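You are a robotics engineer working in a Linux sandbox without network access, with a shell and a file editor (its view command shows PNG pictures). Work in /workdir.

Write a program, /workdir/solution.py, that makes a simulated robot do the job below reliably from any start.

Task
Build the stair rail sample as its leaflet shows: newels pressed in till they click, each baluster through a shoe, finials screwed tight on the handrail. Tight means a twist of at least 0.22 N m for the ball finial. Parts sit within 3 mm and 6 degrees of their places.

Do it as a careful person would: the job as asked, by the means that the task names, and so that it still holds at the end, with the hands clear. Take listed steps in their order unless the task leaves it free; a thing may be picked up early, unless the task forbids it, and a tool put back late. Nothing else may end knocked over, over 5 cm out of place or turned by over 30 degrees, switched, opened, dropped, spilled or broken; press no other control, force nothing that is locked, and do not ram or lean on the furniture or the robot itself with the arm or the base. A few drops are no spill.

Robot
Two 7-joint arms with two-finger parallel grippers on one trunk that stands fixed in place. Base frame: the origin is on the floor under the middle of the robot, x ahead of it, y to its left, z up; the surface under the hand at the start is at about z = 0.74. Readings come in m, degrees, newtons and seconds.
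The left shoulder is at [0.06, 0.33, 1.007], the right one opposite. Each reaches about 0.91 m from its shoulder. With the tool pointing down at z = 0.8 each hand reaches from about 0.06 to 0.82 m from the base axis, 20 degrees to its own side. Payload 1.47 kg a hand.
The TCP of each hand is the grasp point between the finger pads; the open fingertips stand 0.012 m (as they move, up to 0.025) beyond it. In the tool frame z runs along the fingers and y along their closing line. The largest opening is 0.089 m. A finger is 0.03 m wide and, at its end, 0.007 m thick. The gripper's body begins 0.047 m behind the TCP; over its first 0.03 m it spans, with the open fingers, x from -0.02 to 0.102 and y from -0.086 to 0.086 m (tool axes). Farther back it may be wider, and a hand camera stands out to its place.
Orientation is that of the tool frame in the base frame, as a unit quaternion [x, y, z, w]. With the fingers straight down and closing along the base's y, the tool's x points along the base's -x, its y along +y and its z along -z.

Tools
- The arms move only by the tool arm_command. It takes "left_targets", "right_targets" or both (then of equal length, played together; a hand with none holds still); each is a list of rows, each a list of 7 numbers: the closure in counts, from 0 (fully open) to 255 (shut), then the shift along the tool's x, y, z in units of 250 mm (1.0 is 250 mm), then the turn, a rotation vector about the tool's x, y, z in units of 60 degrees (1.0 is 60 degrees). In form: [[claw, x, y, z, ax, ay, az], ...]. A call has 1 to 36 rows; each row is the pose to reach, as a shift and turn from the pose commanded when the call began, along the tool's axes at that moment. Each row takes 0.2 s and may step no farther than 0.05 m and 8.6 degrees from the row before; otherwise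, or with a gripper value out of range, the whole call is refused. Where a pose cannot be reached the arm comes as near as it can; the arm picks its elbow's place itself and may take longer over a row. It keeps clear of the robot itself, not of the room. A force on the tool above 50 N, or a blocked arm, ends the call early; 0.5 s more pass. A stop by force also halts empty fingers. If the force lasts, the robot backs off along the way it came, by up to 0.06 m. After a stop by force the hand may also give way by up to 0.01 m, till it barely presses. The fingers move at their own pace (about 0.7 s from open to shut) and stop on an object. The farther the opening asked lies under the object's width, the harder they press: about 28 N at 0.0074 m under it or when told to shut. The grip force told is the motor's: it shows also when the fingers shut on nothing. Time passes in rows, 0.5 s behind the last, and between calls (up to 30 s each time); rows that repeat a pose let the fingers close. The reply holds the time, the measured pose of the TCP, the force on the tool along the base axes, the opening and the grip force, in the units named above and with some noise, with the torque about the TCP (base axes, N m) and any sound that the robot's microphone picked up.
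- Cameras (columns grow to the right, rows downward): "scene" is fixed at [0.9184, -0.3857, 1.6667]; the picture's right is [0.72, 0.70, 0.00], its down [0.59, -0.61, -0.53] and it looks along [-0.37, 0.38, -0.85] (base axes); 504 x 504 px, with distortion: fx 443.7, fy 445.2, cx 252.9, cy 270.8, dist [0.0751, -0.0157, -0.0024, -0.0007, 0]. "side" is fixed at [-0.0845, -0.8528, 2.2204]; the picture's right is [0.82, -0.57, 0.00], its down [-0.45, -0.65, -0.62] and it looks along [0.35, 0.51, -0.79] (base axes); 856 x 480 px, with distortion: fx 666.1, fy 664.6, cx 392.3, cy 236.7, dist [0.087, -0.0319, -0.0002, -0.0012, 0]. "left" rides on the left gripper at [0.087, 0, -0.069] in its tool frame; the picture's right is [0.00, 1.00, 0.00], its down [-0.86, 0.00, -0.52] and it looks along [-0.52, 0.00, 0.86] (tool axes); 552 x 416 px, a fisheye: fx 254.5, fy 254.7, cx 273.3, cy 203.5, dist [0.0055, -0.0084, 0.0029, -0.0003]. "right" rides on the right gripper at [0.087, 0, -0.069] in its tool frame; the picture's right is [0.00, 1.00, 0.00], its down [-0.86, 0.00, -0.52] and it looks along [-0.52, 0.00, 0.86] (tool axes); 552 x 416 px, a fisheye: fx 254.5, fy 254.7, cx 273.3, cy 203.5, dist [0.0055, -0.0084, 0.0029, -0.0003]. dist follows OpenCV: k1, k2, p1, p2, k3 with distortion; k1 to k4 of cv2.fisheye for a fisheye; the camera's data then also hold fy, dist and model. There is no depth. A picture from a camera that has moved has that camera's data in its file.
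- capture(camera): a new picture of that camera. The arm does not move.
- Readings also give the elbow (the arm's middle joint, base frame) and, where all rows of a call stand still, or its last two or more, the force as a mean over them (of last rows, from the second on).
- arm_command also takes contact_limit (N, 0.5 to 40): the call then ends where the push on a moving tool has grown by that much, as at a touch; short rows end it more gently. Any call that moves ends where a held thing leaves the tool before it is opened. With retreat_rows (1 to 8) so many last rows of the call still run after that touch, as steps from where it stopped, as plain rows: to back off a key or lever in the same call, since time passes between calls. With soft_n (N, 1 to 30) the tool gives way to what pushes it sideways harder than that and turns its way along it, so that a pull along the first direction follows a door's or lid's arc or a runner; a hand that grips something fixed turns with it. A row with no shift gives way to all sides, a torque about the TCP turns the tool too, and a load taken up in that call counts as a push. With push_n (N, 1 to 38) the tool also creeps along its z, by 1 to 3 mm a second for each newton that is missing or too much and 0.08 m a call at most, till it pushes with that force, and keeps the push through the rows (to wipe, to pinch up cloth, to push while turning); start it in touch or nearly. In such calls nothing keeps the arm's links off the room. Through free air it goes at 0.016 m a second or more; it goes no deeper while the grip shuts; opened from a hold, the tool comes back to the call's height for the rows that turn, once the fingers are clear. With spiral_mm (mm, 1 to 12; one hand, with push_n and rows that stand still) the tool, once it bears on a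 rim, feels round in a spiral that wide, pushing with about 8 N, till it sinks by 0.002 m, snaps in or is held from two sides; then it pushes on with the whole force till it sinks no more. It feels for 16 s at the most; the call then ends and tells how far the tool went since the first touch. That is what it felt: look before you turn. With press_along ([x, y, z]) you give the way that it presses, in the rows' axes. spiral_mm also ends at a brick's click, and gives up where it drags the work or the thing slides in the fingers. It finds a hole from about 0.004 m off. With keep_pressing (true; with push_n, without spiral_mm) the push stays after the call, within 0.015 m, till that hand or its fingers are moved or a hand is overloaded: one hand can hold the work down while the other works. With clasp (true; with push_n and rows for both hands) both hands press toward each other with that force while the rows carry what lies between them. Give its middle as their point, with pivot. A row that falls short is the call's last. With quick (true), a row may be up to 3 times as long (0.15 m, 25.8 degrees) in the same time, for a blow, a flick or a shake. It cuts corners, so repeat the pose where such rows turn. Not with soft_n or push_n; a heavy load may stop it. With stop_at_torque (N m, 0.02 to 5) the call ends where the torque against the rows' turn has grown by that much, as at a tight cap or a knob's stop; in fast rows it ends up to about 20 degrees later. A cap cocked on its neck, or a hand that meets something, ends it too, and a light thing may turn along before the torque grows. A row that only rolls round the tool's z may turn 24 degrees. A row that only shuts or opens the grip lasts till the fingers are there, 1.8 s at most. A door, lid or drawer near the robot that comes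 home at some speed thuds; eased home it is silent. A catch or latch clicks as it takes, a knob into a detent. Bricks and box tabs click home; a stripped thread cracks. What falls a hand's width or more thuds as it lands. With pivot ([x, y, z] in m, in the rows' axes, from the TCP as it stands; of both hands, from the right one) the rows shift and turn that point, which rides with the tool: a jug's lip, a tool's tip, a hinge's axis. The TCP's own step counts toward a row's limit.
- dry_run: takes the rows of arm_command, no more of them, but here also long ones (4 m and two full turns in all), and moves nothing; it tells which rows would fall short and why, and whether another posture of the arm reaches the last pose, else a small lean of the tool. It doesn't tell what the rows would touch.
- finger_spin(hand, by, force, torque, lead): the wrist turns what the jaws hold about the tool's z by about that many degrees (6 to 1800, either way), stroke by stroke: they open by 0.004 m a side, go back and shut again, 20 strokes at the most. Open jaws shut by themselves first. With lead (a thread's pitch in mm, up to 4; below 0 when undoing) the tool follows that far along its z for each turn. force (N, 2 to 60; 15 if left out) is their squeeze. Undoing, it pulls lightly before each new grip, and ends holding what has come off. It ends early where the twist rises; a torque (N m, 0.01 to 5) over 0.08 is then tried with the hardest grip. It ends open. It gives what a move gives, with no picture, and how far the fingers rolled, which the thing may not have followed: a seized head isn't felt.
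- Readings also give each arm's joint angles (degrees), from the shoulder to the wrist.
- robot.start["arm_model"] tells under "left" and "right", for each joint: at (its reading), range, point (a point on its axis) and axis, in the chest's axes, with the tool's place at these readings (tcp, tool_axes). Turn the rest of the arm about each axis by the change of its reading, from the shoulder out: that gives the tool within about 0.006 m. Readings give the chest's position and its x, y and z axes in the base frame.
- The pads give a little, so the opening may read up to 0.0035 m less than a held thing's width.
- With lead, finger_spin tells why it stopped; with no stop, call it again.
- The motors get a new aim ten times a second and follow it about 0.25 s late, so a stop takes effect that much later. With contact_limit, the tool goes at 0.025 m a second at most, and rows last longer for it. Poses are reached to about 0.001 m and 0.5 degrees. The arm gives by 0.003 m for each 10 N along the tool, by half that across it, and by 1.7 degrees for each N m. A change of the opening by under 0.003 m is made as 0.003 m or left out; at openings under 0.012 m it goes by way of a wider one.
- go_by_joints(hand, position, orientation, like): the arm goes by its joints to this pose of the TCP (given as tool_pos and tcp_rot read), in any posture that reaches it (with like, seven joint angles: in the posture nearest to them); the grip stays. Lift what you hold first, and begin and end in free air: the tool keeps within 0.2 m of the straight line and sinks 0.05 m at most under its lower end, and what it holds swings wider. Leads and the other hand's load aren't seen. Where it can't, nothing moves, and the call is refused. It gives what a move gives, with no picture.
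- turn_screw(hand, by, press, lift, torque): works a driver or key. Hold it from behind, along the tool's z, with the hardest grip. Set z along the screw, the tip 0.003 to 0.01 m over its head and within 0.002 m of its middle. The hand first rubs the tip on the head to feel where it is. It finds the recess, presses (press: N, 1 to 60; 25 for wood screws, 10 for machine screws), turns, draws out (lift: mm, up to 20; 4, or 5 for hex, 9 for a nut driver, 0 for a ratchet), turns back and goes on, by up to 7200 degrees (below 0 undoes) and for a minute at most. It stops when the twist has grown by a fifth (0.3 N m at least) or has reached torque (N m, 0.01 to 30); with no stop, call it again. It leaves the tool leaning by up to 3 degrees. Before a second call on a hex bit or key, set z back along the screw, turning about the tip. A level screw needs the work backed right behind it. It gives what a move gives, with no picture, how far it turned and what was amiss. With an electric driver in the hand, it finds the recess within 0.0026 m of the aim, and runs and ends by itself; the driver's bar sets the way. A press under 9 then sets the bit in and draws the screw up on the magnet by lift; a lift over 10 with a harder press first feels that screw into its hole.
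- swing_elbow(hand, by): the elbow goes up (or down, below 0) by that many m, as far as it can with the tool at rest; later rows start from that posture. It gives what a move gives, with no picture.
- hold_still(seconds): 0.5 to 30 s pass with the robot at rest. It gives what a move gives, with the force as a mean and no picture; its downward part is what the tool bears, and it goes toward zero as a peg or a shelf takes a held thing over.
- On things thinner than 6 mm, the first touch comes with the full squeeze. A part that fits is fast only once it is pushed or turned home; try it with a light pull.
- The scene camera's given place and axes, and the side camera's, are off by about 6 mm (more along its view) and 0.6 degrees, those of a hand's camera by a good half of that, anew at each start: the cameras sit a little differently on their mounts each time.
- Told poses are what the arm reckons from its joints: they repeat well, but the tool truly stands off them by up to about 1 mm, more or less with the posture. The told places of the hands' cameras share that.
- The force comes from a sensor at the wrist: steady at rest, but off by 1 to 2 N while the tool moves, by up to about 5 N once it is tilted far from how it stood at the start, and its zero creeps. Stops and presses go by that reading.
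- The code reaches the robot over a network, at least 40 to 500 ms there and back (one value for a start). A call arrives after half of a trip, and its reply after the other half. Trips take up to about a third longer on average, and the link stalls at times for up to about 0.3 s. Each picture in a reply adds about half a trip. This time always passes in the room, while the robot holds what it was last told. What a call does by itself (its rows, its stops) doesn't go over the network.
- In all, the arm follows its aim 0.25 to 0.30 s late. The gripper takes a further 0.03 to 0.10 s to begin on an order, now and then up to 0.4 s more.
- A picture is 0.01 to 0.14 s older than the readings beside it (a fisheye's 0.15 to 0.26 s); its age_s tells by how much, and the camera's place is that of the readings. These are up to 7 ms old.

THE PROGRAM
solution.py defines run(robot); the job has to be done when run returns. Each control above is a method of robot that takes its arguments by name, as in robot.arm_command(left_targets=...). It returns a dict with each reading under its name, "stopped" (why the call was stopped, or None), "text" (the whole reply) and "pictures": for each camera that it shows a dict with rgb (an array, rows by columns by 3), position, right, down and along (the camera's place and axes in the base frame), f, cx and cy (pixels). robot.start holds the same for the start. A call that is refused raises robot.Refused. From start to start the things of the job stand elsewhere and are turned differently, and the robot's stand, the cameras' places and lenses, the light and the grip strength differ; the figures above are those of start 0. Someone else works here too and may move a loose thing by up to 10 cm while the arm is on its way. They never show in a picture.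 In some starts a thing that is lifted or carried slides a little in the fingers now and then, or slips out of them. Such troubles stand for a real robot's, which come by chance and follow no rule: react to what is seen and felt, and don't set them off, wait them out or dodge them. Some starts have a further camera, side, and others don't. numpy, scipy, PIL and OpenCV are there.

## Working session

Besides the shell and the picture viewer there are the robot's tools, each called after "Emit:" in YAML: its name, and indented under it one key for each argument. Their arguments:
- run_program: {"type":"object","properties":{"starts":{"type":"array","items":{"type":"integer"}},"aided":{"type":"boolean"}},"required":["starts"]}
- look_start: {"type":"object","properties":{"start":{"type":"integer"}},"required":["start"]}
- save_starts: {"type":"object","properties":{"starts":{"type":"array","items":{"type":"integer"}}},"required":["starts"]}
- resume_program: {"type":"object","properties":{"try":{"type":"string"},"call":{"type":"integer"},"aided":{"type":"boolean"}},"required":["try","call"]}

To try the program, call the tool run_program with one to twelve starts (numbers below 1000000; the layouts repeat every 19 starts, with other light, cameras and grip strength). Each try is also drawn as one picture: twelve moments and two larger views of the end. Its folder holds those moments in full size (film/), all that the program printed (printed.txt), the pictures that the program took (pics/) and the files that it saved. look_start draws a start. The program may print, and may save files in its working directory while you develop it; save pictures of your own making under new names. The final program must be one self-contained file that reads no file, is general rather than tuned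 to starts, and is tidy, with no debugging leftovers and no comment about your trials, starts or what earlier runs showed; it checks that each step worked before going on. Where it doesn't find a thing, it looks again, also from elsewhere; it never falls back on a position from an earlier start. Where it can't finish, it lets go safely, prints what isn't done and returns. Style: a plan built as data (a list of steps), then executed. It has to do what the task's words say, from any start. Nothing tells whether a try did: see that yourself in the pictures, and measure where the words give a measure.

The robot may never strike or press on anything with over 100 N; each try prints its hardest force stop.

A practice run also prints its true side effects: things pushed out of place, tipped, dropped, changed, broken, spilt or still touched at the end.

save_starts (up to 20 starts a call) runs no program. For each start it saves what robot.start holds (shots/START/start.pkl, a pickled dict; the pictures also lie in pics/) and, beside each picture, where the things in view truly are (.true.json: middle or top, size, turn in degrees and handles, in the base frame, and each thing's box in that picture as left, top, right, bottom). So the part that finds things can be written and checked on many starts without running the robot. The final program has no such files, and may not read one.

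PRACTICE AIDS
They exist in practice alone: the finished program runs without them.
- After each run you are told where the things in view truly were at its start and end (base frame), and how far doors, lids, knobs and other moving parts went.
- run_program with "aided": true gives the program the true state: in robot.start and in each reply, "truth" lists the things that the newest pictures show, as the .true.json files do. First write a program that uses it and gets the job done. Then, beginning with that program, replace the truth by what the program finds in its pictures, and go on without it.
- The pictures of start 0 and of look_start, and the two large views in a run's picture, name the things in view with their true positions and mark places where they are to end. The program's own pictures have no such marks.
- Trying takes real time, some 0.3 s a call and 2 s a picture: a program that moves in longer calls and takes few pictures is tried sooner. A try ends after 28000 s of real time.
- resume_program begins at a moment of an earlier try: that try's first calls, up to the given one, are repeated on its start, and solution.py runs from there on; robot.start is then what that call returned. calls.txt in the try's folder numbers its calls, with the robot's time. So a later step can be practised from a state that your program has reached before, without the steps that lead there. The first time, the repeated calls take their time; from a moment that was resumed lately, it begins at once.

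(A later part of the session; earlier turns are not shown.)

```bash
        take = here.visit(arm, key, grasp) if costs[grasp] < below else None
        leave = take and there.visit(arm, end, grasp)
        if leave:
            load = placed(inverse(take.tool) @ here.pose, handling.shape.boxes)
            if arm.route(take.raised.joints, leave.raised.joints, take.width, here.around, load) is None:
                routeless.add((arm, key))
                continue
            pose = there.pose @ handling.sides[end[0]] @ inverse(handling.sides[key[0]])
            best, below = Move(here.part, arm, take, leave._replace(pose=pose), costs[grasp]), costs[grasp]
    return best
E
cat > src/65_layout.py <<'E'

# ---------------------------------------------------------------- choosing moves

# Where a part belongs on the base (mm). It goes onto the hosts within span of it; looks are spots (x, z) of the
# base that have to be seen beforehand, as the laden hand's camera misses them.
Place = namedtuple("Place", "name x z host span looks", defaults=("nothing", 0, ()))
RAIL = [Place("shoe rail", 0, 32)]
SHOES = [Place("shoe", x, 48, "shoe rail", 102) for x in BALUSTER_HOLES]
BALUSTERS = [Place(kind + " baluster", x, 8, "shoe rail", 102)
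             for kind, x in zip(("twisted", "knuckle", "knuckle", "twisted"), BALUSTER_HOLES)]
NEWELS = [Place(kind + " newel", x, 10, looks=((x, 32),)) for kind, x in zip(("white", "oak"), NEWEL_HOLES)]
SKIRTS = [Place(kind + " skirt", x, 32, "newel") for kind, x in zip(("white", "oak"), NEWEL_HOLES)]
TOP = [Place("handrail", 0, 190, "newel", 170, tuple((x, 200) for x in NEWEL_HOLES))]
FINIALS = [Place("finial", x, 230, "newel") for x in NEWEL_HOLES]
PLACES = RAIL + SHOES + BALUSTERS + NEWELS + SKIRTS + TOP + FINIALS


class Layout:
    """The things on the table, and the moves by which a part gets to its place."""

    def __init__(self, hands):
        self.hands, self.parts, self.ground, self.rng = hands, [], None, np.random.default_rng(0)

    @property
    def base(self):
        return self.named("base")[0]

    def named(self, name):
        return [part for part in self.parts if part.name == name]

    def without(self, *parts):
        return [part for part in self.parts if part not in parts]

    def built_at(self, place):
        return next((part for part in self.parts if part.place is place and part.seat is not None), None)

    def loose_for(self, place, parts):
        """The loose parts that may go to the place, those that were laid ready for it first."""
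        fitting = [part for part in parts if part.name == place.name and part.seat is None]
        return [part for part in fitting if part.place is place] or [part for part in fitting if not part.place] \
            or fitting

    def seat_of(self, place):
        return self.base.pose @ shift(place.x * MM, 0, place.z * MM)

    def mark_ground(self):
        """Notes the stretch of the table on which things may be put down."""
        corners = [carry(part.pose, part.shape.corners)[:, :2] for part in self.without(*self.named("leaflet"))]
        self.ground = cv2.convexHull(np.concatenate(corners).astype(np.float32))

    def sites(self, part, place):
        """The part's present site and its seat, among the things as they will stand when its turn comes."""
        others = self.without(part)
        for earlier in PLACES[:PLACES.index(place)]:
            for used in [] if self.built_at(earlier) else self.loose_for(earlier, others)[:1]:
                others[others.index(used)] = Part("", used.shape, self.seat_of(earlier))
        seat = shift(z=HANDLING[part.shape].slide) @ self.seat_of(place)
        return Site(part, part.pose, others), Site(part, seat, others, is_seat=True)

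    def direct_move(self, place):
        best = None
        for part in self.loose_for(place, self.parts):
            best = best_move(self.hands, *self.sites(part, place), best.cost if best else np.inf) or best
        return best

    def detour(self, place):
        """A move to somewhere on the table: of a part for the place, else of one that stands in its way."""
        options = self.loose_for(place, self.parts)
        for part in options:
            move = self.relay(part, self.sites(part, place)[1])
            if move:
                return move
        for blocker in filter(None, map(self.blocker_of, options)):
            own = next(place for place in PLACES if place.name == blocker.name and not self.built_at(place))
            move = self.relay(blocker, self.sites(blocker, own)[1])
            if move:
                return move
        return None

    def blocker_of(self, part):
        """A loose part that keeps the hands from this one, or None."""
        loose = sorted((other for other in self.without(part) if other.seat is None and other.shape in HANDLING),
                       key=lambda other: np.linalg.norm(other.middle[:2] - part.middle[:2]))
        for count in range(len(loose) + 1):
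            if Site(part, part.pose, self.without(part, *loose[:count])).is_open(self.hands):
                return loose[count - 1] if count else None
        return None

    def resting_places(self, part):
        """Poses on free ground in which the part would lie still, as they come by chance, with their gaps."""
        rests = [rest for kind in RESTS[part.shape] for rest in kind if rest.steady]
        room = joined(placed(other.pose, other.shape.boxes) for other in self.without(part))
        for _ in range(8000):
            pose = rests[self.rng.integers(len(rests))].at(*self.rng.uniform(*AREA.T), self.rng.uniform(0, 360))
            corners = carry(pose, part.shape.corners[::3])
            if all(cv2.pointPolygonTest(self.ground, corner[:2], True) > 0.015 for corner in corners):
                gap = gaps(*placed(pose, part.shape.boxes), room, 0.1).min()
                if gap > 0.025:
                    yield pose, gap

    def relay(self, part, there, spare=1):
        """The first of two moves that bring the part to there; with a spare move, at need the first of three."""
        here = Site(part, part.pose, self.without(part))
        best, below, handiest = None, np.inf, (np.inf, None)
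        for count, (pose, gap) in enumerate(itertools.islice(self.resting_places(part), 150 * here.is_open(self.hands))):
            cramped = 2 * np.exp(-gap / 0.025)
            second = best_move(self.hands, Site(part, pose, there.others), there, below - cramped - 1)
            if second:
                between = Site(part, pose, here.others)
                handiest = min(handiest, (second.cost + cramped, between), key=lambda item: item[0])
                first = best_move(self.hands, here, between, below - cramped - second.cost)
                if first:
                    best, below = first, first.cost + second.cost + cramped
            if best and count > 30:
                break
        if not best and spare and handiest[1]:
            return self.relay(part, handiest[1], spare - 1)
        return best
E
cat > src/70_work.py <<'E'

# ---------------------------------------------------------------- the work

SURVEY = [(0.60, 0.36, 20), (0.66, 0.28, 90), (0.45, 0.30, 90), (0.58, 0.10, 180),
          (0.62, 0.42, 180), (0.66, 0.35, 270), (0.55, 0.12, 270), (0.45, 0.42, 270)]
# Steps across and along the fingers' closing line at which a part that catches is tried again.
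PECKS = sorted(itertools.product(range(-4, 5), range(-2, 3)), key=lambda peck: peck[0] ** 2 + 2.5 * peck[1] ** 2)[1:31]


def level_axes(tool):
    """Axes across the fingers' closing line, along it and upward."""
    across = unit(np.cross(tool[:3, 1], UP))
    return np.c_[across, np.cross(UP, across), UP]


class Workshop(Layout):
    """The two hands at work on the things on the table."""

    def __init__(self, robot):
        super().__init__([Hand(robot, name) for name in HANDS])
        self.rounds = 0

    def other(self, hand):
        return self.hands[hand is self.hands[0]]

    # ------------------------------------------------------------ getting about

    def room_for(self, hand):
        return room_of(self.without(hand.held), self.other(hand).boxes())

    def stop_at(self, hand, tools, margin=0.012):
        """The first of the tool poses that is within reach and clear of things, with a posture for it, or None."""
        room = self.room_for(hand)
        for tool, joints, strain in zip(tools, *hand.chain.postures(np.array(tools))):
            if np.isfinite(strain) and hand.clearance(joints[None], hand.opening, room) > margin:
                return Stop(tool, joints)
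        return None

    def travel(self, hand, stop):
        hand.travel(stop, self.room_for(hand))

    def park(self, hand):
        tool = tool_pose((0.30, 0.5 * hand.side, 1.1), 180)
        if distance(hand.tool, tool) > 0.02:
            self.travel(hand, self.stop_at(hand, [tool], -1))

    # ------------------------------------------------------------ looking

    def look_round(self, hand):
        """Views of the hand's half of the table, from other spots each time; the first ones calibrate its camera."""
        self.park(self.other(hand))
        views = []
        for x, y, yaw in SURVEY:
            aside = self.rng.uniform(-1, 1, 3) * (0.03, 0.05, 20) * (hand.colour is not None)
            x, y, yaw = np.array([x, y * hand.side, yaw * hand.side]) + aside
            stop = self.stop_at(hand, [tool_pose((x - back, y, z), yaw) for z in (1.04, 1.09) for back in (0, 0.04)], 0.02)
            if stop:
                self.travel(hand, stop)
                hand.open_to(WIDEST)
                views.append(hand.look())
        if hand.colour is None:
            hand.colour = np.median([view.table_colour() for view in views], 0)
            for view in views:
                view.balance(hand.colour)
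            hand.mount, _ = calibrate(views)
        return views

    def look_at(self, hand, spots, yaw):
        """A view from above of each spot that the hand can get over; yaw is the turn of the tool it likes best."""
        views = []
        for spot in spots:
            stop = self.stop_at(hand, [tool_pose(spot, yaw + spin, tilt) @ shift(z=-height) for height, tilt, spin in
                                       itertools.product((0.07, 0.12, 0.19, 0.26), (0, 25, -25), (0, 180, 90, 270))])
            if stop:
                self.travel(hand, stop)
                views.append(hand.look())
        return views

    def search_for(self, lost=None):
        """Looks round till the things that are not where they were believed to be have been found again."""
        self.parts = self.without(lost)
        views = []
        for hand in sorted(self.hands, key=lambda hand: -hand.side * (lost.middle[1] if lost else 1)):
            views += self.look_round(hand)
            self.parts = [part for part in self.parts if part.seat is not None or self.is_there(part, views)]
            find_kit(views, self.parts, fallen=True)
            if len(self.parts) == KIT_SIZE:
                break

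    def is_there(self, part, views):
        _, share, edges = self.refit(part, clearest(views, part.middle, 6), on_table(1.5, 1), search=False)
        return share > 0.25 or edges < 60

    def refit(self, part, views, free, pivot=None, search=True):
        """The part's pose as the views show it, the share of its edges that they bear out, and how many they show."""
        others = self.without(part)
        pose = fit(part.shape, part.pose, views, free, others, pivot, search)
        return pose, *support(part.shape, pose, views, others)

    def locate(self, part, views, free, least=0.25, search=True):
        """Corrects the pose of a part as far as the views show it; what is built on it moves along."""
        pose, share, edges = self.refit(part, views, free, search=search)
        if edges < 25:
            return
        if share < least:
            raise Lost(part)
        part.pose = pose
        if part.seat is not None:
            part.seat = inverse(self.base.pose) @ pose
        for other in self.parts if part is self.base else []:
            if other.seat is not None:
                other.pose = pose @ other.seat

    def measure_grip(self, hand, views):
        """Notices whether the held part has slid in the fingers."""
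        part, axes, pivot = hand.held, hand.tool[:3, :3], carry(hand.tool, (0, 0, 0.01))
        close, share, _ = self.refit(part, views, freedom((0.7, 0.3, 0.7), (0.3, 0.5, 0.3), axes), pivot, search=False)
        far, better, _ = self.refit(part, views, freedom((4, 0.3, 4), (0.3, 5, 0.3), axes), pivot)
        if better > share + 0.1:
            part.pose = far
        elif part.shape not in (TWISTED, KNUCKLE):
            part.pose = close
        hand.grip = inverse(hand.tool) @ part.pose

    def measure_seat(self, place, seat, views):
        """Where the part has to go: the seat, shifted as the parts that receive it stand off theirs."""
        self.locate(self.base, views, on_table(2.5, 0.7))
        pose = self.base.pose @ seat
        hosts = [part for part in self.parts if part.seat is not None and part.name.endswith(place.host)
                 and abs(part.place.x - place.x) <= place.span]
        for host in hosts:
            self.locate(host, views, on_table(1, np.degrees(MM / max(host.shape.boxes[1][0, 0], 0.03))), least=0)
        if hosts:
            nominal = np.array([self.seat_of(host.place)[:2, 3] for host in hosts])
            found = np.array([host.pose[:3, 3] for host in hosts])
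            along = found[-1] - found[0] if len(hosts) > 1 else hosts[0].pose[:3, 0]
            yaw = (np.degrees(np.arctan2(*(along @ pose[:3, :3])[1::-1])) + 45) % 90 - 45
            pose = shift(*found.mean(0)[:2]) @ turn("z", yaw) @ shift(*-nominal.mean(0)) @ pose
        return pose

    def inspect(self, part, views):
        """Makes sure that a part that was just built in sits where it should."""
        self.refit(part, views, on_table(1, 1, 0.7))
        self.refit(part, views, freedom((4, 4, 6), (4, 4, 4)))

    # ------------------------------------------------------------ taking and leaving

    def take(self, hand, part, visit):
        grasp = inverse(visit.pose) @ visit.tool
        hand.open_to(visit.opening)
        ends = [carry(part.pose, part.shape.middle + (x * MM, 0, 0)) for x in HANDLING[part.shape].ends]
        views = self.look_at(hand, ends, yaw_of(visit.tool))
        self.travel(hand, visit.outside)
        self.locate(part, views + [hand.look()], on_table(2.5, 2.5, 0.6))
        tool = part.pose @ grasp
        hand.way_out = [tool @ inverse(visit.tool) @ visit.outside.tool]
        hand.move(hand.way_out[0])
        if not hand.move(tool, 0.004, contact_limit=8):
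            raise Lost(part)
        hand.open_to(0)
        try:
            if abs(hand.opening - visit.width + 0.001) > 0.003:
                raise Lost(part)
            self.locate(part, [hand.look()], freedom((0.7, 1.5, 0.5), (0, 0, 2), level_axes(tool)), 0.1, search=False)
        except Lost:
            hand.open_to(visit.opening)
            raise
        part.seat = None
        hand.hold(part, visit._replace(pose=part.pose))
        hand.way_out = [visit.raised.tool @ inverse(visit.tool) @ tool]
        hand.back_out()

    def lower(self, hand, pose):
        """Lowers the held part to the pose and tells whether it got there; where it catches, feels for the way on."""
        handling, goal = HANDLING[hand.held.shape], pose @ inverse(hand.grip)
        hand.way_out = [shift(z=hand.aim[2, 3] - goal[2, 3]) @ goal]
        hand.move(hand.way_out[0], 0.005)
        pecks = list(handling.play * np.array(PECKS) @ level_axes(goal)[:2, :2].T)
        spot, least = np.zeros(2), np.inf
        while True:
            hand.move(shift(*spot, -0.004) @ goal, 0.002, contact_limit=handling.touch)
            left = hand.tool[2, 3] - goal[2, 3]
            if left < least - 0.003:
                least, spots = left, [np.zeros(2)] * int(spot.any()) + [spot + peck for peck in pecks]
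            if left < handling.home or not spots:
                return left < handling.home
            spot = spots.pop(0)
            hand.play([shift(z=0.0025) @ hand.aim, shift(*spot, left + 0.0025) @ goal])

    def let_go(self, hand, visit):
        hand.held, hand.way_out = None, [hand.aim @ inverse(visit.tool) @ visit.outside.tool]
        hand.open_to(visit.opening)
        hand.back_out()

    def put_down(self, hand, visit):
        part = hand.held
        self.travel(hand, visit.raised)
        self.measure_grip(hand, [hand.look()])
        self.lower(hand, visit.pose)
        self.let_go(hand, visit)
        part.pose = visit.pose

    def screw(self, hand, goal):
        """Spins the finial under the hand down its stud till it is tight."""
        hand.held = None
        for _ in range(6):
            hand.note(hand.robot.finger_spin(hand=hand.name, by=1800, torque=0.3, lead=1.25))
            if hand.stopped:
                break

    # ------------------------------------------------------------ the steps

    def survey(self, _):
        find_kit([view for hand in self.hands for view in self.look_round(hand)], self.parts)
        if len(self.parts) < KIT_SIZE:
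            self.search_for()
        self.mark_ground()

    def lay_ready(self, place):
        """Rearranges things till a part can be brought straight to the place; returns that move, or None."""
        for _ in range(8):
            move = self.direct_move(place)
            if move:
                move.part.place = place
                return move
            move = self.detour(place)
            if not move:
                break
            self.park(self.other(move.arm))
            self.take(move.arm, move.part, move.take)
            self.put_down(move.arm, move.leave)
        return None

    def build_in(self, place):
        move = self.lay_ready(place)
        if not move:
            raise Trouble(f"there is no way to bring a {place.name}")
        part, hand, slide = move.part, move.arm, HANDLING[move.part.shape].slide
        seat = shift(z=-slide) @ inverse(self.base.pose) @ move.leave.pose
        self.park(self.other(hand))
        before = self.look_at(hand, [carry(self.base.pose, (x * MM, 0, z * MM)) for x, z in place.looks],
                              yaw_of(move.leave.tool))
        pose = self.measure_seat(place, seat, before) if before else None
        self.take(hand, part, move.take)
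        self.travel(hand, move.leave.raised)
        views = [hand.look()]
        self.measure_grip(hand, views)
        pose = pose if before else self.measure_seat(place, seat, views)
        if not self.lower(hand, shift(z=slide) @ pose):
            raise Trouble(f"the {part.name} does not go in")
        if part.shape is FINIAL:
            self.screw(hand, pose @ inverse(hand.grip))
        self.let_go(hand, move.leave)
        part.seat, part.pose = inverse(self.base.pose) @ pose, pose
        self.inspect(part, [hand.look()])

    def press(self, place):
        """Presses a newel, with the fingertips on both sides of its stud, harder and harder till it clicks."""
        newel = self.built_at(place)
        tools = newel.pose @ np.array([tool_pose((0, 0, 0.27), yaw) for yaw in range(0, 360, 45)])
        strain, hand, above = min(((strain, hand, Stop(tool, joints)) for hand in self.hands
                                   for tool, joints, strain in zip(tools, *hand.chain.postures(tools))),
                                  key=lambda item: item[0] + distance(item[1].tool, item[2].tool))
        if np.isinf(strain):
            raise Trouble(f"the {newel.name} is out of reach")
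        self.park(self.other(hand))
        hand.open_to(0.014)
        self.travel(hand, above)
        self.locate(newel, [hand.look()], on_table(1, 1), least=0)
        hand.way_out = [shift(*newel.pose[:3, 3] + (0, 0, 0.27) - above.tool[:3, 3]) @ above.tool]
        on_top = shift(z=finger_tip(0.014) - 0.09) @ hand.way_out[0]
        hand.move(hand.way_out[0])
        rest = hand.force
        if not hand.move(shift(z=0.008) @ on_top, 0.004, contact_limit=6):
            raise Trouble(f"the fingers do not get past the stud of the {newel.name}")
        hand.move(shift(z=-0.003) @ on_top, 0.002, contact_limit=5)
        for _ in range(10):
            push = hand.force - rest
            if "snap" in hand.text or push[2] > 46:
                break
            hand.move(shift(*push[:2] / 4000, -np.clip((48 - push[2]) / 3000, 0.002, 0.008)) @ hand.aim, 0.001)
        clicked = "snap" in hand.text
        hand.back_out()
        if not clicked:
            raise Trouble(f"the {newel.name} did not click")
        self.inspect(newel, [hand.look()])

    # ------------------------------------------------------------ the plan

    def clear_hands(self):
        """Gets the hands out of tight places; what they hold goes back to where it came from."""
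        for hand in self.hands:
            hand.back_out()
            if hand.held:
                self.put_down(hand, hand.origin)

    def work_through(self, plan):
        """Carries out the steps in their order and returns those that are not done."""
        done, failures, trouble = [], Counter(), None
        while len(done) < len(plan):
            step = next(step for step in plan if step not in done)
            try:
                if trouble:
                    self.clear_hands()
                    self.search_for(trouble.part)
                    done = [step for step in done if step.action not in ("build_in", "press") or self.built_at(step.place)]
                    trouble = None
                else:
                    getattr(self, step.action)(step.place)
                    done.append(step)
            except Trouble as new:
                print(f"Trouble at {step}: {new}")
                trouble = new
                failures[step] += 1
                if failures[step] > 5:
                    break
        return [step for step in plan if step not in done]


class Step(namedtuple("Step", "action place")):
    def __str__(self):
        where = f" {self.place.name} at {self.place.x} mm" if self.place else ""
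        return self.action.replace("_", " ") + where


# The leaflet's order. Before the balusters wall the table off, the later parts are laid ready.
PLAN = [Step("survey", None),
        *[Step("build_in", place) for place in RAIL + SHOES],
        *[Step("lay_ready", place) for place in FINIALS + TOP + SKIRTS + NEWELS],
        *[Step("build_in", place) for place in BALUSTERS],
        *[Step(action, place) for place in NEWELS for action in ("build_in", "press")],
        *[Step("build_in", place) for place in SKIRTS + TOP + FINIALS]]


def run(robot):
    shop = Workshop(robot)
    undone = shop.work_through(PLAN)
    shop.clear_hands()
    for hand in shop.hands:
        shop.park(hand)
    print("Not done: " + "; ".join(map(str, undone)) if undone else "The stair rail sample is built.")
E
cat > dev/e1.py <<'E'
import sys;sys.path.insert(0,'/workdir/dev')
from ed import edit
edit('src/00_head.py',('import namedtuple','import Counter, namedtuple'),
('''def tool_pose(''','''def yaw_of(tool):
    """The turn of a tool's closing line about the vertical, as tool_pose takes it."""
    return float(np.degrees(np.arctan2(-tool[0, 1], tool[1, 1])))


def tool_pose('''))
edit('src/30_fit.py',('it has its step of the plan and its seat, its pose on the base.','it has its place and its seat, its pose on the base.'),('self.pose, self.step, self.seat','self.pose, self.place, self.seat'))
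edit('src/35_find.py',('[Rest(FINIAL, [16], 88, steady=False)]','[Rest(FINIAL, [16], 88)]'))
edit('src/60_hand.py',('self.held, self.grip, self.width = None, None, None','self.held, self.grip, self.origin = None, None, None'),
('if self.opening < self.width / 2:','if self.opening < self.origin.width / 2 or "left the tool" in str(self.stopped):'),
('''    def play(self''','''    def hold(self, part, origin):
        """Notes that the part is in the fingers, and the visit at which it was taken."""
        self.held, self.grip, self.origin = part, inverse(self.tool) @ part.pose, origin

    def play(self'''),
('''        corners = self.route(self.joints, stop.joints, self.opening, room, load)
        if corners is None:
''','''        tries = (self.route(self.joints, stop.joints, self.opening, room, load, margin)
                 for margin in (0.02, 0.02, 0.015, 0.01))
        corners = next((corners for corners in tries if corners is not None), None)
        if corners is None:
'''))
edit('src/45_arm.py',('        rng = np.random.default_rng(0)\n',''),('in rng.random(40)','in self.rng.random(40)'),('shift(*rng.normal','shift(*self.rng.normal'),
('        self.name = name\n','        self.name, self.rng = name, np.random.default_rng(0)\n'))
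E
python3 dev/e1.py
sed -i 's/^def yaw_of(p)/def yaw_part(p)/' dev/t_find.py; sed -i 's/import ORDER,yaw_of/import ORDER,yaw_part/' dev/t_close.py; sed -i 's/yaw_of(p.pose)/yaw_part(p.pose)/' dev/why.py
python3 - <<'E'
s=open('/workdir/dev/t_route.py').read()
a=s.index('def fake_shop')
s=s[:a].replace("        if rows[-1,0]==255:\n            s.w[h]=CUR[1].take.width-.001\n        return s.reply()","        if rows[-1,0]==255: s.w[h]=CUR[0].width-.001\n        return {**s.reply(),'text':'snap'}")+'''def fake_shop(n,parts=None):
    r=Fake(n);shop=Workshop(r);r.shop=shop;shop.parts=parts or found(n);shop.mark_ground();return r,shop
Hand.look=lambda s:s.wait() or 1
Workshop.refit=lambda s,part,*a,**k:(part.pose,0.7,100)
Fake.finger_spin=lambda s,**k:{**s.reply(),'stopped':'the twist at the wrist rose to the torque asked for'}
def lean(T): return int(round(np.degrees(np.arccos(np.clip(-T[2,2],-1,1)))*np.sign(T[2,0]+1e-9)))
OUT=[];CUR=[]
_take=Workshop.take
def take(s,hand,part,visit): CUR[:]=[visit];return _take(s,hand,part,visit)
Workshop.take=take
def desc(m,tag,t): OUT.append(f"{m.part.name[:1]}{m.part.name.split()[-1][:2]}{tag}:{m.arm.name[0]}{lean(m.take.tool)},{lean(m.leave.tool)}{'D' if abs(m.take.width-.045)<1e-4 else ''}({m.cost:.1f}{'' if time.time()-t<10 else ' %ds'%(time.time()-t)})")
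_det=Workshop.detour
def det(s,place):
    t=time.time();m=_det(s,place)
    desc(m,'*',t) if m else OUT.append('NO-'+place.name+' %ds'%(time.time()-t));return m
Workshop.detour=det
_dir=Workshop.direct_move
def dire(s,place):
    t=time.time();m=_dir(s,place)
    if m and sys._getframe(2).f_code.co_name=='build_in' and (m.cost>2 or time.time()-t>10): desc(m,'',t)
    return m
Workshop.direct_move=dire
def play(r,shop,label):
    t=time.time();OUT.clear()
    for step in PLAN[1:]:
        try: getattr(shop,step.action)(step.place)
        except Trouble as e:
            OUT.append(f'FAIL[{step}: {e}]')
            for h in shop.hands: h.held=None
            if step.action=='build_in':
              for p in shop.loose_for(step.place,shop.parts)[:1]: p.place=step.place;p.pose=shop.seat_of(p.place);p.seat=inverse(shop.base.pose)@p.pose
    print(label,'sim',round(r.t),'cpu',round(time.time()-t),*OUT,flush=True)
if __name__=='__main__':
  for n in map(int,sys.argv[1:]): play(*fake_shop(n),n)
'''
open('/workdir/dev/t_route.py','w').write(s)
E
(python3 dev/t_route.py 0 6 7 12 16 > v/r1.txt 2>&1 &) ; timeout 500 python3 dev/t_route.py 8 13 15 3 14 > v/r2.txt 2>&1; cat v/r1.txt v/r2.txt
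```

```text
0 sim 734 cpu 90 ssh:r25,25D(5.2) ffi*:l-18,70(2.8) ffi*:l43,-45(4.5) osk*:l0,0(0.9 11s) wne:l-35,55(2.7) one:l10,-80(2.5 11s) wsk:l-40,-40(3.2) osk:l60,60(3.6)
6 sim 700 cpu 69 ffi*:l-23,65(3.6 11s) ffi*:l-33,55(2.7) one:l15,-75(3.0) wsk:l-40,-40(3.1) osk:l60,60(3.3)
7 sim 711 cpu 73 ffi*:l-28,60(3.4) ffi*:r-18,70(3.6 12s) one:l50,-40(3.0) wsk:l-40,-40(3.2) osk:r-40,-40(3.6)
12 sim 757 cpu 98 ffi*:l-28,60(2.8) ffi*:l-23,65(2.8) wne*:l55,55(5.5 15s) NO-oak newel 16s wne:l0,-90(2.4) one*:l10,10(3.3 11s) one:r-30,60(2.5) wsk:l-40,-40(3.4) osk:l-40,-40(3.4)
16 sim 695 cpu 56 ffi*:r-18,70(3.6) ffi*:r48,-40(2.9 10s) wne:l-25,65(3.6) one:l-15,75(2.6) wsk:l60,60(3.4) osk:l-40,-40(3.3)
8 sim 668 cpu 72 NO-shoe 7s FAIL[build in shoe at 102 mm: there is no way to bring a shoe] ffi*:l-13,75(3.5) ffi*:l43,-45(3.0) wne:l15,-75(2.5) one:r30,-60(2.1) wsk:l60,60(3.2) osk:l60,60(3.3) hha:r0,0(2.1)
13 sim 753 cpu 87 ffi*:l-2,-2(2.5 25s) ffi*:l-28,60(3.3) ffi*:l-33,55(3.0) NO-white newel 1s wne*:l25,25(2.5) wne:l0,-90(2.4) one:l-15,75(2.5) wsk:l-40,-40(3.5) osk:l60,60(3.4)
15 sim 736 cpu 137 ffi*:l2,2(1.6 51s) ffi*:l-23,65(2.8 12s) ffi*:r-28,60(2.6 13s) wne:l-40,50(2.4) wsk:l-40,-40(3.5) osk:l-40,-40(3.5)
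3 sim 727 cpu 102 ssh:r15,15(2.1) ffi*:l-33,55(2.6) ffi*:l12,12(2.4 34s) ffi*:r43,-45(2.9 10s) one:l-20,70(4.9) wsk:l-40,-40(2.9) osk:l60,60(3.4)
14 sim 722 cpu 84 ffi*:l-23,65(3.6) ffi*:r43,-45(3.3 12s) wne:l0,-90(2.4) one:r-20,70(5.1) wsk:l-40,-40(3.7) osk:l-40,-40(3.2)
```

```bash
cd /workdir; ls; ls src dev; wc -l src/*.py; cat build.py
```

```text
bak
build.py
dev
mont.py
pics
runs
shots
solution.py
src
start0
sv
tr.py
up.py
v
dev:
S.py
b1.py
base0.py
cache_hook.py
calib_test.py
cam.py
dr.py
e1.py
ed.py
inhand.py
k0.py
kin0.py
late_hook.py
lg.sh
log_hook.py
maps.py
meas.py
mkhook.py
rv.py
t_bias.py
t_cal.py
t_close.py
t_dims.py
t_find.py
t_grip.py
t_plan.py
t_route.py
why.py
x1.py
x2.py
x3.py
x4.py
x_ctrl.py

src:
00_head.py
10_shapes.py
20_view.py
30_fit.py
35_find.py
40_chain.py
45_arm.py
50_plan.py
60_hand.py
65_layout.py
70_work.py
  127 src/00_head.py
  223 src/10_shapes.py
  160 src/20_view.py
  172 src/30_fit.py
  179 src/35_find.py
   92 src/40_chain.py
   87 src/45_arm.py
  217 src/50_plan.py
  125 src/60_hand.py
  118 src/65_layout.py
  341 src/70_work.py
 1841 total
import glob,sys
# build.py [devfile] : concatenates src/*.py (+ a dev hook file) into solution.py
src=''.join(open(f).read() for f in sorted(glob.glob('/workdir/src/*.py'))).rstrip()+'\n'
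def text(): return src
if __name__=='__main__':
    extra=''.join('\n\n'+open(f).read() for f in sys.argv[1:])
    open('/workdir/solution.py','w').write(src+extra)
    print(len(src.splitlines()),'lines')
```

```bash
cd /workdir; cat src/70_work.py
```

```text
# ---------------------------------------------------------------- the work

SURVEY = [(0.60, 0.36, 20), (0.66, 0.28, 90), (0.45, 0.30, 90), (0.58, 0.10, 180),
          (0.62, 0.42, 180), (0.66, 0.35, 270), (0.55, 0.12, 270), (0.45, 0.42, 270)]
# Steps across and along the fingers' closing line at which a part that catches is tried again.
PECKS = sorted(itertools.product(range(-4, 5), range(-2, 3)), key=lambda peck: peck[0] ** 2 + 2.5 * peck[1] ** 2)[1:31]


def level_axes(tool):
    """Axes across the fingers' closing line, along it and upward."""
    across = unit(np.cross(tool[:3, 1], UP))
    return np.c_[across, np.cross(UP, across), UP]


class Workshop(Layout):
    """The two hands at work on the things on the table."""

    def __init__(self, robot):
        super().__init__([Hand(robot, name) for name in HANDS])
        self.rounds = 0

    def other(self, hand):
        return self.hands[hand is self.hands[0]]

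    # ------------------------------------------------------------ getting about

    def room_for(self, hand):
        return room_of(self.without(hand.held), self.other(hand).boxes())

    def stop_at(self, hand, tools, margin=0.012):
        """The first of the tool poses that is within reach and clear of things, with a posture for it, or None."""
        room = self.room_for(hand)
        for tool, joints, strain in zip(tools, *hand.chain.postures(np.array(tools))):
            if np.isfinite(strain) and hand.clearance(joints[None], hand.opening, room) > margin:
                return Stop(tool, joints)
        return None

    def travel(self, hand, stop):
        hand.travel(stop, self.room_for(hand))

    def park(self, hand):
        tool = tool_pose((0.30, 0.5 * hand.side, 1.1), 180)
        if distance(hand.tool, tool) > 0.02:
            self.travel(hand, self.stop_at(hand, [tool], -1))

    # ------------------------------------------------------------ looking

    def look_round(self, hand):
        """Views of the hand's half of the table, from other spots each time; the first ones calibrate its camera."""
        self.park(self.other(hand))
        views = []
        for x, y, yaw in SURVEY:
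            aside = self.rng.uniform(-1, 1, 3) * (0.03, 0.05, 20) * (hand.colour is not None)
            x, y, yaw = np.array([x, y * hand.side, yaw * hand.side]) + aside
            stop = self.stop_at(hand, [tool_pose((x - back, y, z), yaw) for z in (1.04, 1.09) for back in (0, 0.04)], 0.02)
            if stop:
                self.travel(hand, stop)
                hand.open_to(WIDEST)
                views.append(hand.look())
        if hand.colour is None:
            hand.colour = np.median([view.table_colour() for view in views], 0)
            for view in views:
                view.balance(hand.colour)
            hand.mount, _ = calibrate(views)
        return views

    def look_at(self, hand, spots, yaw):
        """A view from above of each spot that the hand can get over; yaw is the turn of the tool it likes best."""
        views = []
        for spot in spots:
            stop = self.stop_at(hand, [tool_pose(spot, yaw + spin, tilt) @ shift(z=-height) for height, tilt, spin in
                                       itertools.product((0.07, 0.12, 0.19, 0.26), (0, 25, -25), (0, 180, 90, 270))])
            if stop:
                self.travel(hand, stop)
                views.append(hand.look())
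        return views

    def search_for(self, lost=None):
        """Looks round till the things that are not where they were believed to be have been found again."""
        self.parts = self.without(lost)
        views = []
        for hand in sorted(self.hands, key=lambda hand: -hand.side * (lost.middle[1] if lost else 1)):
            views += self.look_round(hand)
            self.parts = [part for part in self.parts if part.seat is not None or self.is_there(part, views)]
            find_kit(views, self.parts, fallen=True)
            if len(self.parts) == KIT_SIZE:
                break

    def is_there(self, part, views):
        _, share, edges = self.refit(part, clearest(views, part.middle, 6), on_table(1.5, 1), search=False)
        return share > 0.25 or edges < 60

    def refit(self, part, views, free, pivot=None, search=True):
        """The part's pose as the views show it, the share of its edges that they bear out, and how many they show."""
        others = self.without(part)
        pose = fit(part.shape, part.pose, views, free, others, pivot, search)
        return pose, *support(part.shape, pose, views, others)

    def locate(self, part, views, free, least=0.25, search=True):
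        """Corrects the pose of a part as far as the views show it; what is built on it moves along."""
        pose, share, edges = self.refit(part, views, free, search=search)
        if edges < 25:
            return
        if share < least:
            raise Lost(part)
        part.pose = pose
        if part.seat is not None:
            part.seat = inverse(self.base.pose) @ pose
        for other in self.parts if part is self.base else []:
            if other.seat is not None:
                other.pose = pose @ other.seat

    def measure_grip(self, hand, views):
        """Notices whether the held part has slid in the fingers."""
        part, axes, pivot = hand.held, hand.tool[:3, :3], carry(hand.tool, (0, 0, 0.01))
        close, share, _ = self.refit(part, views, freedom((0.7, 0.3, 0.7), (0.3, 0.5, 0.3), axes), pivot, search=False)
        far, better, _ = self.refit(part, views, freedom((4, 0.3, 4), (0.3, 5, 0.3), axes), pivot)
        if better > share + 0.1:
            part.pose = far
        elif part.shape not in (TWISTED, KNUCKLE):
            part.pose = close
        hand.grip = inverse(hand.tool) @ part.pose

    def measure_seat(self, place, seat, views):
        """Where the part has to go: the seat, shifted as the parts that receive it stand off theirs."""
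        self.locate(self.base, views, on_table(2.5, 0.7))
        pose = self.base.pose @ seat
        hosts = [part for part in self.parts if part.seat is not None and part.name.endswith(place.host)
                 and abs(part.place.x - place.x) <= place.span]
        for host in hosts:
            self.locate(host, views, on_table(1, np.degrees(MM / max(host.shape.boxes[1][0, 0], 0.03))), least=0)
        if hosts:
            nominal = np.array([self.seat_of(host.place)[:2, 3] for host in hosts])
            found = np.array([host.pose[:3, 3] for host in hosts])
            along = found[-1] - found[0] if len(hosts) > 1 else hosts[0].pose[:3, 0]
            yaw = (np.degrees(np.arctan2(*(along @ pose[:3, :3])[1::-1])) + 45) % 90 - 45
            pose = shift(*found.mean(0)[:2]) @ turn("z", yaw) @ shift(*-nominal.mean(0)) @ pose
        return pose

    def inspect(self, part, views):
        """Makes sure that a part that was just built in sits where it should."""
        self.refit(part, views, on_table(1, 1, 0.7))
        self.refit(part, views, freedom((4, 4, 6), (4, 4, 4)))

    # ------------------------------------------------------------ taking and leaving

    def take(self, hand, part, visit):
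        grasp = inverse(visit.pose) @ visit.tool
        hand.open_to(visit.opening)
        ends = [carry(part.pose, part.shape.middle + (x * MM, 0, 0)) for x in HANDLING[part.shape].ends]
        views = self.look_at(hand, ends, yaw_of(visit.tool))
        self.travel(hand, visit.outside)
        self.locate(part, views + [hand.look()], on_table(2.5, 2.5, 0.6))
        tool = part.pose @ grasp
        hand.way_out = [tool @ inverse(visit.tool) @ visit.outside.tool]
        hand.move(hand.way_out[0])
        if not hand.move(tool, 0.004, contact_limit=8):
            raise Lost(part)
        hand.open_to(0)
        try:
            if abs(hand.opening - visit.width + 0.001) > 0.003:
                raise Lost(part)
            self.locate(part, [hand.look()], freedom((0.7, 1.5, 0.5), (0, 0, 2), level_axes(tool)), 0.1, search=False)
        except Lost:
            hand.open_to(visit.opening)
            raise
        part.seat = None
        hand.hold(part, visit._replace(pose=part.pose))
        hand.way_out = [visit.raised.tool @ inverse(visit.tool) @ tool]
        hand.back_out()

    def lower(self, hand, pose):
        """Lowers the held part to the pose and tells whether it got there; where it catches, feels for the way on."""
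        handling, goal = HANDLING[hand.held.shape], pose @ inverse(hand.grip)
        hand.way_out = [shift(z=hand.aim[2, 3] - goal[2, 3]) @ goal]
        hand.move(hand.way_out[0], 0.005)
        pecks = list(handling.play * np.array(PECKS) @ level_axes(goal)[:2, :2].T)
        spot, least = np.zeros(2), np.inf
        while True:
            hand.move(shift(*spot, -0.004) @ goal, 0.002, contact_limit=handling.touch)
            left = hand.tool[2, 3] - goal[2, 3]
            if left < least - 0.003:
                least, spots = left, [np.zeros(2)] * int(spot.any()) + [spot + peck for peck in pecks]
            if left < handling.home or not spots:
                return left < handling.home
            spot = spots.pop(0)
            hand.play([shift(z=0.0025) @ hand.aim, shift(*spot, left + 0.0025) @ goal])

    def let_go(self, hand, visit):
        hand.held, hand.way_out = None, [hand.aim @ inverse(visit.tool) @ visit.outside.tool]
        hand.open_to(visit.opening)
        hand.back_out()

    def put_down(self, hand, visit):
        part = hand.held
        self.travel(hand, visit.raised)
        self.measure_grip(hand, [hand.look()])
        self.lower(hand, visit.pose)
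        self.let_go(hand, visit)
        part.pose = visit.pose

    def screw(self, hand, goal):
        """Spins the finial under the hand down its stud till it is tight."""
        hand.held = None
        for _ in range(6):
            hand.note(hand.robot.finger_spin(hand=hand.name, by=1800, torque=0.3, lead=1.25))
            if hand.stopped:
                break

    # ------------------------------------------------------------ the steps

    def survey(self, _):
        find_kit([view for hand in self.hands for view in self.look_round(hand)], self.parts)
        if len(self.parts) < KIT_SIZE:
            self.search_for()
        self.mark_ground()

    def lay_ready(self, place):
        """Rearranges things till a part can be brought straight to the place; returns that move, or None."""
        for _ in range(8):
            move = self.direct_move(place)
            if move:
                move.part.place = place
                return move
            move = self.detour(place)
            if not move:
                break
            self.park(self.other(move.arm))
            self.take(move.arm, move.part, move.take)
            self.put_down(move.arm, move.leave)
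        return None

    def build_in(self, place):
        move = self.lay_ready(place)
        if not move:
            raise Trouble(f"there is no way to bring a {place.name}")
        part, hand, slide = move.part, move.arm, HANDLING[move.part.shape].slide
        seat = shift(z=-slide) @ inverse(self.base.pose) @ move.leave.pose
        self.park(self.other(hand))
        before = self.look_at(hand, [carry(self.base.pose, (x * MM, 0, z * MM)) for x, z in place.looks],
                              yaw_of(move.leave.tool))
        pose = self.measure_seat(place, seat, before) if before else None
        self.take(hand, part, move.take)
        self.travel(hand, move.leave.raised)
        views = [hand.look()]
        self.measure_grip(hand, views)
        pose = pose if before else self.measure_seat(place, seat, views)
        if not self.lower(hand, shift(z=slide) @ pose):
            raise Trouble(f"the {part.name} does not go in")
        if part.shape is FINIAL:
            self.screw(hand, pose @ inverse(hand.grip))
        self.let_go(hand, move.leave)
        part.seat, part.pose = inverse(self.base.pose) @ pose, pose
        self.inspect(part, [hand.look()])

    def press(self, place):
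        """Presses a newel, with the fingertips on both sides of its stud, harder and harder till it clicks."""
        newel = self.built_at(place)
        tools = newel.pose @ np.array([tool_pose((0, 0, 0.27), yaw) for yaw in range(0, 360, 45)])
        strain, hand, above = min(((strain, hand, Stop(tool, joints)) for hand in self.hands
                                   for tool, joints, strain in zip(tools, *hand.chain.postures(tools))),
                                  key=lambda item: item[0] + distance(item[1].tool, item[2].tool))
        if np.isinf(strain):
            raise Trouble(f"the {newel.name} is out of reach")
        self.park(self.other(hand))
        hand.open_to(0.014)
        self.travel(hand, above)
        self.locate(newel, [hand.look()], on_table(1, 1), least=0)
        hand.way_out = [shift(*newel.pose[:3, 3] + (0, 0, 0.27) - above.tool[:3, 3]) @ above.tool]
        on_top = shift(z=finger_tip(0.014) - 0.09) @ hand.way_out[0]
        hand.move(hand.way_out[0])
        rest = hand.force
        if not hand.move(shift(z=0.008) @ on_top, 0.004, contact_limit=6):
            raise Trouble(f"the fingers do not get past the stud of the {newel.name}")
        hand.move(shift(z=-0.003) @ on_top, 0.002, contact_limit=5)
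        for _ in range(10):
            push = hand.force - rest
            if "snap" in hand.text or push[2] > 46:
                break
            hand.move(shift(*push[:2] / 4000, -np.clip((48 - push[2]) / 3000, 0.002, 0.008)) @ hand.aim, 0.001)
        clicked = "snap" in hand.text
        hand.back_out()
        if not clicked:
            raise Trouble(f"the {newel.name} did not click")
        self.inspect(newel, [hand.look()])

    # ------------------------------------------------------------ the plan

    def clear_hands(self):
        """Gets the hands out of tight places; what they hold goes back to where it came from."""
        for hand in self.hands:
            hand.back_out()
            if hand.held:
                self.put_down(hand, hand.origin)

    def work_through(self, plan):
        """Carries out the steps in their order and returns those that are not done."""
        done, failures, trouble = [], Counter(), None
        while len(done) < len(plan):
            step = next(step for step in plan if step not in done)
            try:
                if trouble:
                    self.clear_hands()
                    self.search_for(trouble.part)
                    done = [step for step in done if step.action not in ("build_in", "press") or self.built_at(step.place)]
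                    trouble = None
                else:
                    getattr(self, step.action)(step.place)
                    done.append(step)
            except Trouble as new:
                print(f"Trouble at {step}: {new}")
                trouble = new
                failures[step] += 1
                if failures[step] > 5:
                    break
        return [step for step in plan if step not in done]


class Step(namedtuple("Step", "action place")):
    def __str__(self):
        where = f" {self.place.name} at {self.place.x} mm" if self.place else ""
        return self.action.replace("_", " ") + where


# The leaflet's order. Before the balusters wall the table off, the later parts are laid ready.
PLAN = [Step("survey", None),
        *[Step("build_in", place) for place in RAIL + SHOES],
        *[Step("lay_ready", place) for place in FINIALS + TOP + SKIRTS + NEWELS],
        *[Step("build_in", place) for place in BALUSTERS],
        *[Step(action, place) for place in NEWELS for action in ("build_in", "press")],
        *[Step("build_in", place) for place in SKIRTS + TOP + FINIALS]]


def run(robot):
    shop = Workshop(robot)
    undone = shop.work_through(PLAN)
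    shop.clear_hands()
    for hand in shop.hands:
        shop.park(hand)
    print("Not done: " + "; ".join(map(str, undone)) if undone else "The stair rail sample is built.")
```

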